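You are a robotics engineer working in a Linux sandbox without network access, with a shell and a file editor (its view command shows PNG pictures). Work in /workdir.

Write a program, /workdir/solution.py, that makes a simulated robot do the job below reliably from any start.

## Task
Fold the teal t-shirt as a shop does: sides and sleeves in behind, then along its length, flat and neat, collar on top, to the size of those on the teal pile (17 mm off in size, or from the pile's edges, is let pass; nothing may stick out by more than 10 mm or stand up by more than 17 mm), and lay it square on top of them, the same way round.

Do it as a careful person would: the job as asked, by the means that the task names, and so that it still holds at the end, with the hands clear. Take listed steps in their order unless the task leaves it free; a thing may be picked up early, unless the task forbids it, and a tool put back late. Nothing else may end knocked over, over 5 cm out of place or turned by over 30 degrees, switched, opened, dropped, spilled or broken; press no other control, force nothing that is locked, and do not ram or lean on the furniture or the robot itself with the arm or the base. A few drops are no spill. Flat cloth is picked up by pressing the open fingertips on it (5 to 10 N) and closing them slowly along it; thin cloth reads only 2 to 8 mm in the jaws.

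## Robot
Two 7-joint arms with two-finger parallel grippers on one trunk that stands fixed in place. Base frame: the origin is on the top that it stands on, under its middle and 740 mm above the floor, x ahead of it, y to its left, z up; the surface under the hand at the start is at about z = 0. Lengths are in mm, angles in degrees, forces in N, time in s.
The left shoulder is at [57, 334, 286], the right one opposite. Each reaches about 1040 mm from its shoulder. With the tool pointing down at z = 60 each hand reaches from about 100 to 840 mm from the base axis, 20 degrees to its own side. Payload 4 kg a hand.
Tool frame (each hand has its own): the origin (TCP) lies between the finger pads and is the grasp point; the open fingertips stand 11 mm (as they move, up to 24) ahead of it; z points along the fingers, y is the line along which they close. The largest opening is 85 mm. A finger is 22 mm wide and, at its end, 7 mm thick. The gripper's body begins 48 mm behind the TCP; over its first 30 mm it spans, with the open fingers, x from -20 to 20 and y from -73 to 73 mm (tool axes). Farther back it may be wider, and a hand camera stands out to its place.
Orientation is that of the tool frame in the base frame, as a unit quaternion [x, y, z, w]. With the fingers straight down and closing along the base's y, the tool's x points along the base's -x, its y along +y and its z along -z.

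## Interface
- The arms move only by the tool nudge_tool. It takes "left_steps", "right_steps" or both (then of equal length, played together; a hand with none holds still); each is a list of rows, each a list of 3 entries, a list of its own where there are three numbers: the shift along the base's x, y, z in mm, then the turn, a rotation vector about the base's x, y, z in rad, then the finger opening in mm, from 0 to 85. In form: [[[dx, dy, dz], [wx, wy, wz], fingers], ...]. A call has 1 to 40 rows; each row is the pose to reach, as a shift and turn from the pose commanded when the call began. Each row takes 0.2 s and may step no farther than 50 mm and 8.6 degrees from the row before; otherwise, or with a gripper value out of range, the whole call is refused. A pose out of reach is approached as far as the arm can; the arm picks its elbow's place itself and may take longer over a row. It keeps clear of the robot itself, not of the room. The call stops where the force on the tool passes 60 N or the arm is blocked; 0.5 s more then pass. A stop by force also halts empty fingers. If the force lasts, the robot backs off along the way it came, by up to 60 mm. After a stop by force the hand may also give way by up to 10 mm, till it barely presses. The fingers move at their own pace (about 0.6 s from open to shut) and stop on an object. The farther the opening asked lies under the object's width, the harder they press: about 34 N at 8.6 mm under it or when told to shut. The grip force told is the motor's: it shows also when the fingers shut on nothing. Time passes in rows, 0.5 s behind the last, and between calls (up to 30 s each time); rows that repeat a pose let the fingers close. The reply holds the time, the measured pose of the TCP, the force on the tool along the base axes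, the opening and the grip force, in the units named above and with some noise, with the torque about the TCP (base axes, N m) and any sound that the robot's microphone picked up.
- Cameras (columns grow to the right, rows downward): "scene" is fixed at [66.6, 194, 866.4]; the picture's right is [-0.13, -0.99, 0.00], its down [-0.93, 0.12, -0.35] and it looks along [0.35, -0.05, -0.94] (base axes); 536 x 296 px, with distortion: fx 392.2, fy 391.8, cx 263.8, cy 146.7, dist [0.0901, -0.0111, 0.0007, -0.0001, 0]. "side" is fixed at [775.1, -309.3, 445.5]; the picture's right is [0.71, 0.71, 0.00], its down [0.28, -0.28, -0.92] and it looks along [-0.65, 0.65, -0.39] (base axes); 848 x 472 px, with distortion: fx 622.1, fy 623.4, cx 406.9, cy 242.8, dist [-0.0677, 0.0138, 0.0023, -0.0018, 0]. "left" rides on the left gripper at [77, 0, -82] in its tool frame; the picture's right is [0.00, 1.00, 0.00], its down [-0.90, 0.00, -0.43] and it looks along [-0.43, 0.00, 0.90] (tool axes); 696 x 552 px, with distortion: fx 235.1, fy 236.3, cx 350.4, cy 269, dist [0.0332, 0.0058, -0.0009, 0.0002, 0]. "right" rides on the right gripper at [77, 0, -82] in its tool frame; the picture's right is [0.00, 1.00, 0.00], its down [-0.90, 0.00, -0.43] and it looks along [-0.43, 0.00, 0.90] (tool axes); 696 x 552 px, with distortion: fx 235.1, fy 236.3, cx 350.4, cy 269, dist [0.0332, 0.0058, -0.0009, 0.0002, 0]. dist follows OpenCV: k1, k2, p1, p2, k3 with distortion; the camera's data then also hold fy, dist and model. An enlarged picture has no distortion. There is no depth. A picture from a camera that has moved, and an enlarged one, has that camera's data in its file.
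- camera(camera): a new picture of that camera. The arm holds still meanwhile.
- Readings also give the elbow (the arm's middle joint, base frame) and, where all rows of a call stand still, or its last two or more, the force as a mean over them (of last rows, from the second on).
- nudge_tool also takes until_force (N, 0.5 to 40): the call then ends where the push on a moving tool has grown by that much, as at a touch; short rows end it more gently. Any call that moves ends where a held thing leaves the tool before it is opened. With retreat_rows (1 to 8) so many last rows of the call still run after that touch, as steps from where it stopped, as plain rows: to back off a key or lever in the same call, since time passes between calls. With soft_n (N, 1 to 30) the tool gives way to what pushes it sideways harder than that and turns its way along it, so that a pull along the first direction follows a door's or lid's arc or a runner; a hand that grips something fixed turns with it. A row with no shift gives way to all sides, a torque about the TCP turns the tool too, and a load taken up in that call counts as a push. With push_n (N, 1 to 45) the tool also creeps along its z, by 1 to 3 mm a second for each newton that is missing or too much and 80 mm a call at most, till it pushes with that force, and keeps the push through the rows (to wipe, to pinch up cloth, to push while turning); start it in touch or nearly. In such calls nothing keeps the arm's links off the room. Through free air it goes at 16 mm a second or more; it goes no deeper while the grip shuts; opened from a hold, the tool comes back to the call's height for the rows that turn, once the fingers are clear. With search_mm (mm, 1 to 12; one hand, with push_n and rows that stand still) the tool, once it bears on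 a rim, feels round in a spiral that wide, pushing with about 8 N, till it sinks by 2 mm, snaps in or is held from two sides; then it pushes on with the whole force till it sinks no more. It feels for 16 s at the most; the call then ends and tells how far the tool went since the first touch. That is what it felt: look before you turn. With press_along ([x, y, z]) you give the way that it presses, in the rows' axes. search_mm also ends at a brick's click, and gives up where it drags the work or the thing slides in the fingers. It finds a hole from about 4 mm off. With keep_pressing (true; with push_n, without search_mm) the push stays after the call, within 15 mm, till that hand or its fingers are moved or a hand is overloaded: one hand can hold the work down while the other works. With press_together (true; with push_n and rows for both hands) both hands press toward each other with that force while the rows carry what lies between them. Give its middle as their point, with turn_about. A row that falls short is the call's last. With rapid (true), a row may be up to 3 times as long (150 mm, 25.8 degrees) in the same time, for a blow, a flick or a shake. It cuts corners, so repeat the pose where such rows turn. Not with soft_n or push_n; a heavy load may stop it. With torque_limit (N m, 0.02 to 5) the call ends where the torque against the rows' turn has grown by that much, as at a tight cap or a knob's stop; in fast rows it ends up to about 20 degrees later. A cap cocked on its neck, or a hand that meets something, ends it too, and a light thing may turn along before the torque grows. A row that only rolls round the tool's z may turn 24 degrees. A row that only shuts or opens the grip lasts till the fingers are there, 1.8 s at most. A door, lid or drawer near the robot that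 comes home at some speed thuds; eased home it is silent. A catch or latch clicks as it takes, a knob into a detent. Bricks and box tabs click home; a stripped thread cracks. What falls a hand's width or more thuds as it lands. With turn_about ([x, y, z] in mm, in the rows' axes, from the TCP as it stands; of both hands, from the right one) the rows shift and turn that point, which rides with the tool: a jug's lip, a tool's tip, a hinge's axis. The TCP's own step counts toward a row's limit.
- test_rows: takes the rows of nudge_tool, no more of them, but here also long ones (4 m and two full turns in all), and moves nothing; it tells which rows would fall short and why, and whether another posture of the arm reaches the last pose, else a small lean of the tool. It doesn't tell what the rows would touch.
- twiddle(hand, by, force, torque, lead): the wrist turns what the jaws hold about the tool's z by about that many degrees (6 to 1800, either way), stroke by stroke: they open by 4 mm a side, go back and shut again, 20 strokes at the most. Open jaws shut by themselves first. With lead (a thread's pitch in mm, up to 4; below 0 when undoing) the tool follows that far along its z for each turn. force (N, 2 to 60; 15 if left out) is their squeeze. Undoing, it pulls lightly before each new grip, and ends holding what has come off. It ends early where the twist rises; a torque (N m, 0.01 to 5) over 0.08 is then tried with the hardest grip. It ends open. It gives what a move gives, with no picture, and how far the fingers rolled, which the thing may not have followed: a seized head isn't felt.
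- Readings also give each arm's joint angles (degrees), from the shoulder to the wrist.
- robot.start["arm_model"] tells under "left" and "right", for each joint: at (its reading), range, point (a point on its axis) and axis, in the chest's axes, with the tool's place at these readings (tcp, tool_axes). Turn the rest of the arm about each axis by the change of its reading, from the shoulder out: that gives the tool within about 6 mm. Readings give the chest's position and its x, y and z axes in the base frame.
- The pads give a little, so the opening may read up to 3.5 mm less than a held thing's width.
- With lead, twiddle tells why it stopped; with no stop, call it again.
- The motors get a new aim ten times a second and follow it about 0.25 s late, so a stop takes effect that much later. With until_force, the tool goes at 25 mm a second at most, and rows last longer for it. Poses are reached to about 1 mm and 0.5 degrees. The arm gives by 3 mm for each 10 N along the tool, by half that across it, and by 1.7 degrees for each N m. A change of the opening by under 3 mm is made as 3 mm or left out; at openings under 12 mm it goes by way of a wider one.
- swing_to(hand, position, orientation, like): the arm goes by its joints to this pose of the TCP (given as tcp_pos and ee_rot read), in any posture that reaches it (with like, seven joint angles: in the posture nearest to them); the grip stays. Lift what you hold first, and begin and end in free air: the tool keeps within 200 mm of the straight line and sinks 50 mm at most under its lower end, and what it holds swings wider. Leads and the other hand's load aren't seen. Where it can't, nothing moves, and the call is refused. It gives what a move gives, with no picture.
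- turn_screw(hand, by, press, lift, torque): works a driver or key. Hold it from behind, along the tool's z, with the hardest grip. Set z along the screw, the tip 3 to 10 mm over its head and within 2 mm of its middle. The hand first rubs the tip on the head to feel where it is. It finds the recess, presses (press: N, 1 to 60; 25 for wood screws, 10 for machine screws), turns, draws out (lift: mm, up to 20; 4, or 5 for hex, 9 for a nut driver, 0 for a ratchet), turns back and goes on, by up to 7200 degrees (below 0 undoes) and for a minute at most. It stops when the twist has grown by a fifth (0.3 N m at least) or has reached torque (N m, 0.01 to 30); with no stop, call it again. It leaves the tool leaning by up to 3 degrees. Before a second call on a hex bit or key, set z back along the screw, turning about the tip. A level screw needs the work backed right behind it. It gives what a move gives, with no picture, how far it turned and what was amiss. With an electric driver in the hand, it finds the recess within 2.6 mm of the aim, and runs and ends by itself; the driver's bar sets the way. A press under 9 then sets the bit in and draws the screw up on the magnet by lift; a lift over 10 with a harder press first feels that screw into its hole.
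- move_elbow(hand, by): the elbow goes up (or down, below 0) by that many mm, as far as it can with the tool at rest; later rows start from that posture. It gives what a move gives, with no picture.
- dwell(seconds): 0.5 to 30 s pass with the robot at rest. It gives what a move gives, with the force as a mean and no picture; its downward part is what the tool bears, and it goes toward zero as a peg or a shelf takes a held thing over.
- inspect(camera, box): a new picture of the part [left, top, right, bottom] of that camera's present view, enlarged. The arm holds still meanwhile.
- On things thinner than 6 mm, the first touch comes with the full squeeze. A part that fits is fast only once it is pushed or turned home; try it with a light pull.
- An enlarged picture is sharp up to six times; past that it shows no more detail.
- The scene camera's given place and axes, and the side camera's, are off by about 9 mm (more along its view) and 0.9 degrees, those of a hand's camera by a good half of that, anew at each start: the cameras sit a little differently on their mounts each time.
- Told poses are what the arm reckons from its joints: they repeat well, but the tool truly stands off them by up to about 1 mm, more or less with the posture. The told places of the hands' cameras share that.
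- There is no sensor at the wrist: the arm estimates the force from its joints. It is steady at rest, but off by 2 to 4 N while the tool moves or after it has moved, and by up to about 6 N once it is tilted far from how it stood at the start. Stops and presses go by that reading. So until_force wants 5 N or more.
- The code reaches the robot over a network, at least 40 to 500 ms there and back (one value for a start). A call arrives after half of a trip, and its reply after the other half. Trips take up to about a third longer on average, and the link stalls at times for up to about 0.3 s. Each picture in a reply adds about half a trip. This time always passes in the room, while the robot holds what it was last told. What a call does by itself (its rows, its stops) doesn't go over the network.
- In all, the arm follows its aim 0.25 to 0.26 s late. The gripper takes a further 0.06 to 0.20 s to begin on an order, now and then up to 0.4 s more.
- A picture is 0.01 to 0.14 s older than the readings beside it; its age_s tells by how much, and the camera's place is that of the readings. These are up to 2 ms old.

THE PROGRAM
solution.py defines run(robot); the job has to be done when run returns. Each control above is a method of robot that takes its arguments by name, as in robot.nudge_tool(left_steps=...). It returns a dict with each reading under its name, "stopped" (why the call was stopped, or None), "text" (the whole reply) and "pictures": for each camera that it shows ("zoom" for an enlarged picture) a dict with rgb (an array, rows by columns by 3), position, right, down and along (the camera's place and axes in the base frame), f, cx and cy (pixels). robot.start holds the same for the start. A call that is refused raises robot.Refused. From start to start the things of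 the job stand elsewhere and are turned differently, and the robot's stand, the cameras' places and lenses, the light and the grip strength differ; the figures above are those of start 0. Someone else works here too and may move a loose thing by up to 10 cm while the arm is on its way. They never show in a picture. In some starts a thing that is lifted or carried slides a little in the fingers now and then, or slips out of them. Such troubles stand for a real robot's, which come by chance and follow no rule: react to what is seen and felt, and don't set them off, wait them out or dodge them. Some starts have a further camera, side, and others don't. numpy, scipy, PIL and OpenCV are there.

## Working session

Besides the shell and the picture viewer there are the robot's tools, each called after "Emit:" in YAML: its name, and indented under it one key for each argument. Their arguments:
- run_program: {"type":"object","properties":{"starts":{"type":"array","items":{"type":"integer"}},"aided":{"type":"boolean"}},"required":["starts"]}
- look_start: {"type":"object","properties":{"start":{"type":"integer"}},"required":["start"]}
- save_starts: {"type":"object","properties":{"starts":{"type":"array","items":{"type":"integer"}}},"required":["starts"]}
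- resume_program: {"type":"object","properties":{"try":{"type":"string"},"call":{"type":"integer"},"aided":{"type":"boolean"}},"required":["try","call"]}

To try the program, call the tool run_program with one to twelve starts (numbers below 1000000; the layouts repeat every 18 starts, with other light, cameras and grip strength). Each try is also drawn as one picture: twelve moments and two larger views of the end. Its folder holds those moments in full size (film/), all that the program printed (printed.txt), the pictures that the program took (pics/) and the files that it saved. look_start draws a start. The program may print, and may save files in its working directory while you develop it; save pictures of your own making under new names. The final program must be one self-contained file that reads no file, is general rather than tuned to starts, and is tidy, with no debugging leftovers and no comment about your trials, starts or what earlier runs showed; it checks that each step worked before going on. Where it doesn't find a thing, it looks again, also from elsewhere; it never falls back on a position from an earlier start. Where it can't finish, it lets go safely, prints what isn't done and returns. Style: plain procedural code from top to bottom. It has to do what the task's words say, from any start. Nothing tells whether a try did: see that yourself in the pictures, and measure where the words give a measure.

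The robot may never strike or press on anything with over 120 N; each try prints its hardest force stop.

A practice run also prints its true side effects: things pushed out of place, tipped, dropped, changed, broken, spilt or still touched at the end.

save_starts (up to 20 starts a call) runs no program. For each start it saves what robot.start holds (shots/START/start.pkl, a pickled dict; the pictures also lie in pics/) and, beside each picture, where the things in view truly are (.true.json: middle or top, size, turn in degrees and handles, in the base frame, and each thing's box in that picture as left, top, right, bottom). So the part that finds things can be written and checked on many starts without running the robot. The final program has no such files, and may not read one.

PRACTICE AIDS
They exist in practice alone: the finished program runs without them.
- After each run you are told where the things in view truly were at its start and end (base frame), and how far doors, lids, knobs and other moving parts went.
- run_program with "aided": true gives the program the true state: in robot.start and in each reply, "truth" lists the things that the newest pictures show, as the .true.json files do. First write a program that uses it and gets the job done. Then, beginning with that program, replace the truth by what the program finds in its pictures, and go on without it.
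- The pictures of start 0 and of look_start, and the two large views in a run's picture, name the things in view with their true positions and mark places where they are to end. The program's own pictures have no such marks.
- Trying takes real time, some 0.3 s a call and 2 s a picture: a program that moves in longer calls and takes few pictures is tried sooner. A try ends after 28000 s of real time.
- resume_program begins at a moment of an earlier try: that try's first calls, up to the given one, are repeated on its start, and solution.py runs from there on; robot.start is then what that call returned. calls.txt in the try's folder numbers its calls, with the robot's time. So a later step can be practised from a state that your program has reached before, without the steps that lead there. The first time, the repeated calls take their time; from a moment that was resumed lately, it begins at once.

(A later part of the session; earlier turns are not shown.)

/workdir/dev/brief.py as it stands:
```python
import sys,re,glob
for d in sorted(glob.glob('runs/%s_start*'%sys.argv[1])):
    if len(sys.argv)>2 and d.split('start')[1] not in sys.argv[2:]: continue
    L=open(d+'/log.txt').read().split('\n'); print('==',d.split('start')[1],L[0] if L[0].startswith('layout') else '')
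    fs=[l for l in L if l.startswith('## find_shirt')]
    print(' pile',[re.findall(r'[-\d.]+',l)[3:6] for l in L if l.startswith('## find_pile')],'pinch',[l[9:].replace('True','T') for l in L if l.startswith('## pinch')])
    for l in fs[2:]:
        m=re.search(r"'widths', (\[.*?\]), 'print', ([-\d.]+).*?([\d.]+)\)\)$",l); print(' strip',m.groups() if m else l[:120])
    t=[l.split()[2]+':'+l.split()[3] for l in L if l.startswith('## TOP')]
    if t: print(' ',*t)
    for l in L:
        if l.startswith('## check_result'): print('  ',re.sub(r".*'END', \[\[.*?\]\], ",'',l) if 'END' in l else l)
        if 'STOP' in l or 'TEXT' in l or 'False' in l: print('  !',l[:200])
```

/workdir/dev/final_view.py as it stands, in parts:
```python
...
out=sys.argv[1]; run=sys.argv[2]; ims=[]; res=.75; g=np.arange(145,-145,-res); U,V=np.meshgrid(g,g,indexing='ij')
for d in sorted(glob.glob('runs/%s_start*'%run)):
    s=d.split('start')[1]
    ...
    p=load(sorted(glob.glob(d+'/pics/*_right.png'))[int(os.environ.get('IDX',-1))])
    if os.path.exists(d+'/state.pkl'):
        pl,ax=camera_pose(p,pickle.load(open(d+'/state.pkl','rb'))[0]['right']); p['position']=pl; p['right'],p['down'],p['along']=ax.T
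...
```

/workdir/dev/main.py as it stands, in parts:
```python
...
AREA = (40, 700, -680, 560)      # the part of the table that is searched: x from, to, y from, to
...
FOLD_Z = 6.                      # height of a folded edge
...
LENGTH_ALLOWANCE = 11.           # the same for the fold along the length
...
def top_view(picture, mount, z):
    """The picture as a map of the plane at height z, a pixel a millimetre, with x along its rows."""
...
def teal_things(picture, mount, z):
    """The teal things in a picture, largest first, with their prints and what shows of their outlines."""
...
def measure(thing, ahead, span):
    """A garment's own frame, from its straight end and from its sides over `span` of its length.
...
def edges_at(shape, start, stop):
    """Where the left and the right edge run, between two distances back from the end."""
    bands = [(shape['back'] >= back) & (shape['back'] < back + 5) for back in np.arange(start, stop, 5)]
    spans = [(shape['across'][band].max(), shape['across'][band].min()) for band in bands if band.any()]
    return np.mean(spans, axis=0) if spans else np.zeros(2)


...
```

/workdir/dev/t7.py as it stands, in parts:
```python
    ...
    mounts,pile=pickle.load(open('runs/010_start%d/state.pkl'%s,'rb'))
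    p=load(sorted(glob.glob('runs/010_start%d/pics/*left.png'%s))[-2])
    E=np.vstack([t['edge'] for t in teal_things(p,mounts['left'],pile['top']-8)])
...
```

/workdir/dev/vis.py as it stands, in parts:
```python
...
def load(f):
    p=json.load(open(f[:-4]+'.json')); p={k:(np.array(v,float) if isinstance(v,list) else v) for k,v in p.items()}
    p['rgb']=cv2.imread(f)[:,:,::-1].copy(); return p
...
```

```bash
cd /workdir; sed -i "s/if l.startswith('## check_result'): print/if l.startswith('## check_result') and 'END' in l: print/; s/for l in fs\[2:\]:/for l in fs[-2:]:/; s/, 'print', (\[-\\\\d.\]+).\*?(\[\\\\d.\]+)\\\\)\\\\)\$/, 'print', ([-\\\\d.]+)/" dev/brief.py; python dev/brief.py 013; python dev/final_view.py /tmp/a.png 013
```

```text
== 1080 
 pile [['221.9', '186.0', '34.7'], ['221.1', '185.3', '35.7']] pinch ['(T, [5.3, 4.8])', '(T, [5.6, 5.3])', '(T, [8.0, 7.1])']
 strip ## find_shirt ([594.6, 43.4, -0.3, 440.4, 1.0], 'widths', [181.1, 178.6, 172.0], 'print', -1.5, '')
 strip ## find_shirt ([592.2, 39.9, -0.9, 435.6, 1.0], 'widths', [187.3, 179.4, 177.4], 'print', -0.0, '')
== 1082 
 pile [['221.8', '186.8', '34.8'], ['221.0', '186.5', '35.6']] pinch ['(T, [4.8, 3.6])', '(T, [4.3, 4.8])', '(T, [7.6, 7.2])']
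 strip ## find_shirt ([598.0, 11.7, -8.7, 439.5, 1.0], 'widths', [178.1, 175.9, 172.4], 'print', 1.6, '')
 strip ## find_shirt ([596.5, 10.4, -9.0, 438.0, 1.0], 'widths', [183.0, 176.4, 177.0], 'print', 1.7, '')
== 1083 
 pile [['219.3', '182.4', '37.7'], ['219.1', '182.3', '38.1']] pinch ['(T, [5.9, 5.0])', '(T, [6.9, 3.6])', '(T, [7.9, 7.3])']
 strip ## find_shirt ([625.3, 25.7, -1.7, 438.7, 1.0], 'widths', [186.9, 172.5, 169.0], 'print', 3.6, '')
 strip ## find_shirt ([623.3, 21.9, -2.3, 432.5, 1.0], 'widths', [191.5, 174.8, 174.0], 'print', 4.0, '')
== 1084 
 pile [['222.0', '187.9', '35.4'], ['222.3', '188.2', '35.4']] pinch ['(T, [4.8, 4.8])', '(T, [4.0, 4.8])', '(T, [8.0, 7.2])']
 strip ## find_shirt ([597.9, 13.9, -4.3, 442.3, 1.0], 'widths', [171.2, 171.9, 169.0], 'print', 8.4, '')
 strip ## find_shirt ([593.9, 12.6, -4.8, 436.7, 1.0], 'widths', [179.3, 174.5, 174.1], 'print', 5.3, '')
== 1085 
 pile [['221.8', '186.1', '36.2'], ['220.8', '185.6', '37.3']] pinch ['(T, [3.6, 4.3])', '(T, [6.5, 4.3])', '(T, [7.6, 7.6])']
 strip ## find_shirt ([610.9, 55.6, 0.8, 439.8, 1.0], 'widths', [186.3, 179.1, 173.3], 'print', -2.0, '')
 strip ## find_shirt ([607.1, 52.1, -0.1, 433.7, 1.0], 'widths', [192.4, 181.9, 180.1], 'print', -3.2, '')
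== 1086 
 pile [['221.6', '185.0', '39.1'], ['221.7', '185.0', '39.0']] pinch ['(T, [4.8, 4.0])', '(T, [4.4, 4.0])', '(T, [7.9, 7.9])']
 strip ## find_shirt ([609.2, 75.5, 5.9, 443.0, 1.0], 'widths', [176.3, 168.9, 168.2], 'print', -2.1, '')
 strip ## find_shirt ([604.7, 72.0, 5.5, 436.2, 1.0], 'widths', [183.7, 173.5, 173.1], 'print', -0.6, '')
== 1089 
 pile [['222.6', '186.7', '37.6'], ['222.8', '187.4', '36.2']] pinch ['(T, [5.8, 5.0])', '(T, [6.1, 5.0])', '(T, [8.3, 8.3])']
 strip ## find_shirt ([604.5, 73.5, 4.0, 441.1, 1.0], 'widths', [188.2, 178.7, 173.7], 'print', -0.6, '')
 strip ## find_shirt ([600.8, 69.0, 3.6, 436.5, 1.0], 'widths', [196.5, 179.9, 177.4], 'print', -1.5, '')
== 1091 
 pile [['221.4', '185.4', '37.6'], ['221.6', '185.8', '37.5']] pinch ['(T, [3.2, 4.4])', '(T, [4.8, 5.2])', '(T, [8.4, 8.4])']
 strip ## find_shirt ([600.6, 78.9, 5.2, 441.7, 1.0], 'widths', [177.9, 176.0, 175.6], 'print', 1.3, '')
 strip ## find_shirt ([598.8, 76.6, 4.8, 437.1, 1.0], 'widths', [181.0, 177.3, 179.4], 'print', 2.3, '')
== 1092 
 pile [['221.1', '186.0', '38.2'], ['220.2', '185.5', '38.8']] pinch ['(T, [4.1, 4.1])', '(T, [8.2, 4.1])', '(T, [8.2, 8.5])']
 strip ## find_shirt ([589.5, 98.9, 6.9, 439.6, 1.0], 'widths', [184.3, 177.1, 173.8], 'print', 1.4, '')
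 strip ## find_shirt ([584.9, 96.5, 7.2, 430.3, 1.0], 'widths', [194.5, 184.3, 178.8], 'print', 2.9, '')
== 1094 
 pile [['220.7', '184.6', '38.1'], ['220.7', '184.6', '38.0']] pinch ['(T, [3.5, 4.0])', '(T, [3.5, 4.5])', '(T, [7.7, 7.7])']
 strip ## find_shirt ([597.0, 68.5, 2.9, 442.1, 1.0], 'widths', [187.1, 172.7, 171.4], 'print', 3.7, '')
 strip ## find_shirt ([592.9, 63.0, 2.1, 434.8, 1.0], 'widths', [192.4, 175.7, 178.1], 'print', 4.4, '')
== 1095 
 pile [['221.4', '186.5', '34.8'], ['220.9', '186.2', '35.4']] pinch ['(T, [3.6, 4.0])', '(T, [4.4, 4.0])', '(T, [6.8, 8.0])']
 strip ## find_shirt ([610.4, 62.7, 2.5, 436.7, 1.0], 'widths', [188.3, 181.1, 169.4], 'print', -0.4, '')
 strip ## find_shirt ([604.9, 59.2, 2.0, 429.9, 1.0], 'widths', [199.4, 184.4, 174.3], 'print', -2.2, '')
== 1096 
 pile [['220.7', '185.0', '35.7'], ['220.7', '185.1', '35.8']] pinch ['(T, [5.2, 4.4])', '(T, [5.6, 5.6])', '(T, [8.8, 7.6])']
 strip ## find_shirt ([614.2, 62.3, 1.9, 440.1, 1.0], 'widths', [184.3, 174.8, 171.4], 'print', 3.8, '')
 strip ## find_shirt ([610.0, 58.7, 1.7, 434.0, 1.0], 'widths', [190.6, 175.4, 175.0], 'print', 4.2, '')
```

View /tmp/a.png

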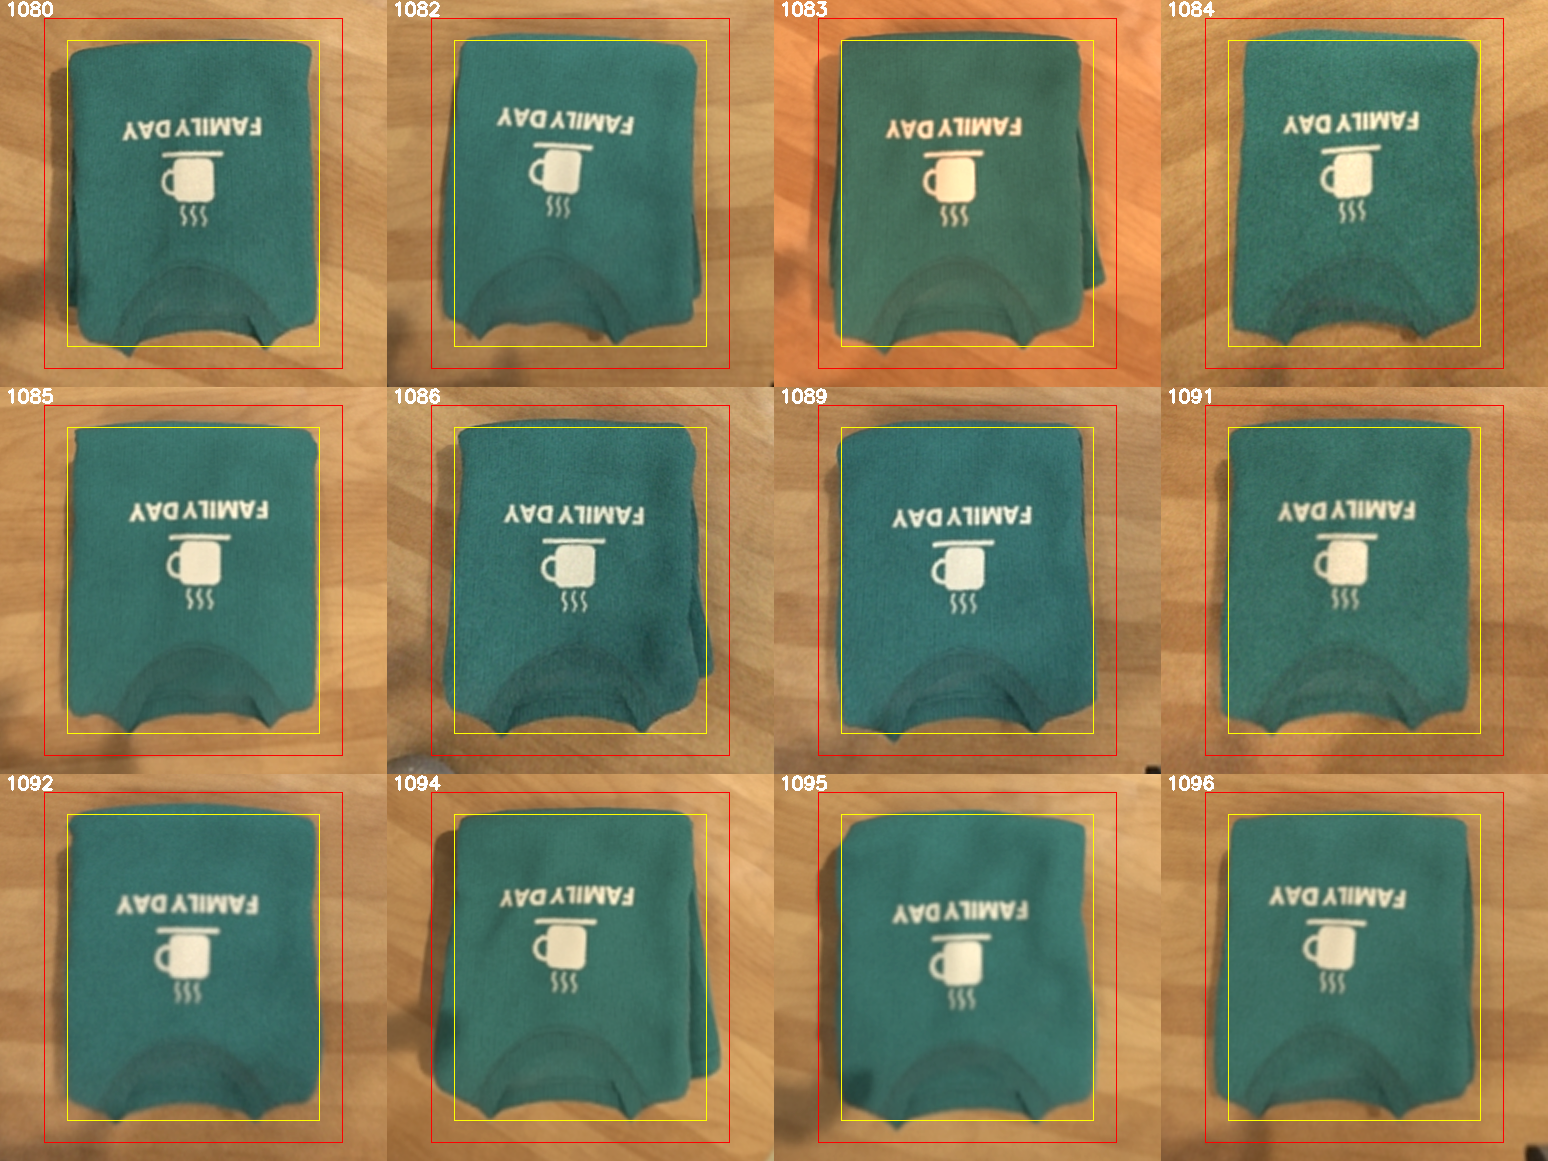

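```bash
cd /workdir; grep -c TEST runs/013_start*/log.txt | sed 's/runs.013_start//; s/.log.txt//' | tr '\n' ' '; cat > dev/strip_view.py <<'E'
import sys,glob,pickle; sys.path.insert(0,'dev')
from vis import load
from main import *
ims=[]
for d in sorted(glob.glob('runs/%s_start*'%sys.argv[1])):
    s=d.split('start')[1]
    mounts,pile=pickle.load(open(d+'/state.pkl','rb'))
    p=load(sorted(glob.glob(d+'/pics/*left.png'))[-3])
    th=max(teal_things(p,mounts['left'],FOLD_Z),key=lambda t:t['area']); st=measure(th,th['middle']-th['print'],.85)
    B,A=np.meshgrid(np.arange(-15,460,1.),np.arange(125,-125,-1.),indexing='ij')
    P=st['end']-B[...,None]*st['ahead']+A[...,None]*st['side']
    im=cv2.remap(np.clip(top_view(p,mounts['left'],FOLD_Z)*1.4,0,255).astype(np.uint8)[:,:,::-1],(P[...,1]-AREA[2]).astype(np.float32),(P[...,0]-AREA[0]).astype(np.float32),cv2.INTER_LINEAR).copy()
    line=st['length']-pile['length']-LENGTH_ALLOWANCE
    for b,a in zip(st['back'],st['across']):
        if b<line: im[int(2*line-b+15),int(125-a)]=(0,255,255)
    cv2.putText(im,s,(5,15),0,.6,(255,255,255),2); ims.append(im)
    print(s,*[np.round(edges_at(st,b,b+20)).astype(int) for b in (5,50,120,190,260,330,380)])
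while len(ims)%6: ims.append(np.zeros_like(ims[0]))
cv2.imwrite('/tmp/a.png',np.vstack([np.hstack(ims[i:i+6]) for i in range(0,len(ims),6)]))
E
echo; python dev/strip_view.py 013
```

```text
1080:1 1082:1 1083:1 1084:1 1085:1 1086:4 1089:1 1091:1 1092:1 1094:1 1095:1 1096:1 
1080 [ 95 -93] [ 94 -92] [ 92 -91] [ 90 -90] [ 89 -88] [ 90 -87] [ 91 -86]
1082 [ 91 -92] [ 92 -90] [ 89 -90] [ 87 -89] [ 87 -87] [ 89 -87] [ 89 -87]
1083 [ 95 -97] [ 96 -94] [ 90 -92] [ 88 -87] [ 86 -86] [ 87 -87] [ 87 -86]
1084 [ 89 -92] [ 89 -87] [ 90 -85] [ 88 -86] [ 88 -83] [ 91 -83] [ 91 -82]
1085 [ 97 -98] [ 96 -94] [ 94 -94] [ 92 -91] [ 90 -88] [ 92 -88] [ 91 -88]
1086 [ 93 -92] [ 91 -90] [ 90 -89] [ 88 -87] [ 86 -83] [ 88 -84] [ 90 -84]
1089 [100 -97] [ 98 -95] [ 92 -94] [ 90 -90] [ 89 -88] [ 90 -86] [ 92 -86]
1091 [ 91 -90] [ 91 -89] [ 89 -90] [ 88 -89] [ 89 -87] [ 90 -88] [ 91 -88]
1092 [ 99 -97] [ 96 -94] [ 94 -94] [ 92 -94] [ 91 -88] [ 93 -87] [ 93 -85]
1094 [ 97 -97] [ 95 -94] [ 92 -91] [ 90 -86] [ 88 -86] [ 89 -89] [ 89 -89]
1095 [  99 -102] [ 98 -99] [ 93 -94] [ 91 -93] [ 88 -89] [ 85 -90] [ 84 -91]
1096 [ 96 -96] [ 94 -93] [ 91 -91] [ 89 -87] [ 88 -85] [ 89 -88] [ 87 -87]
```

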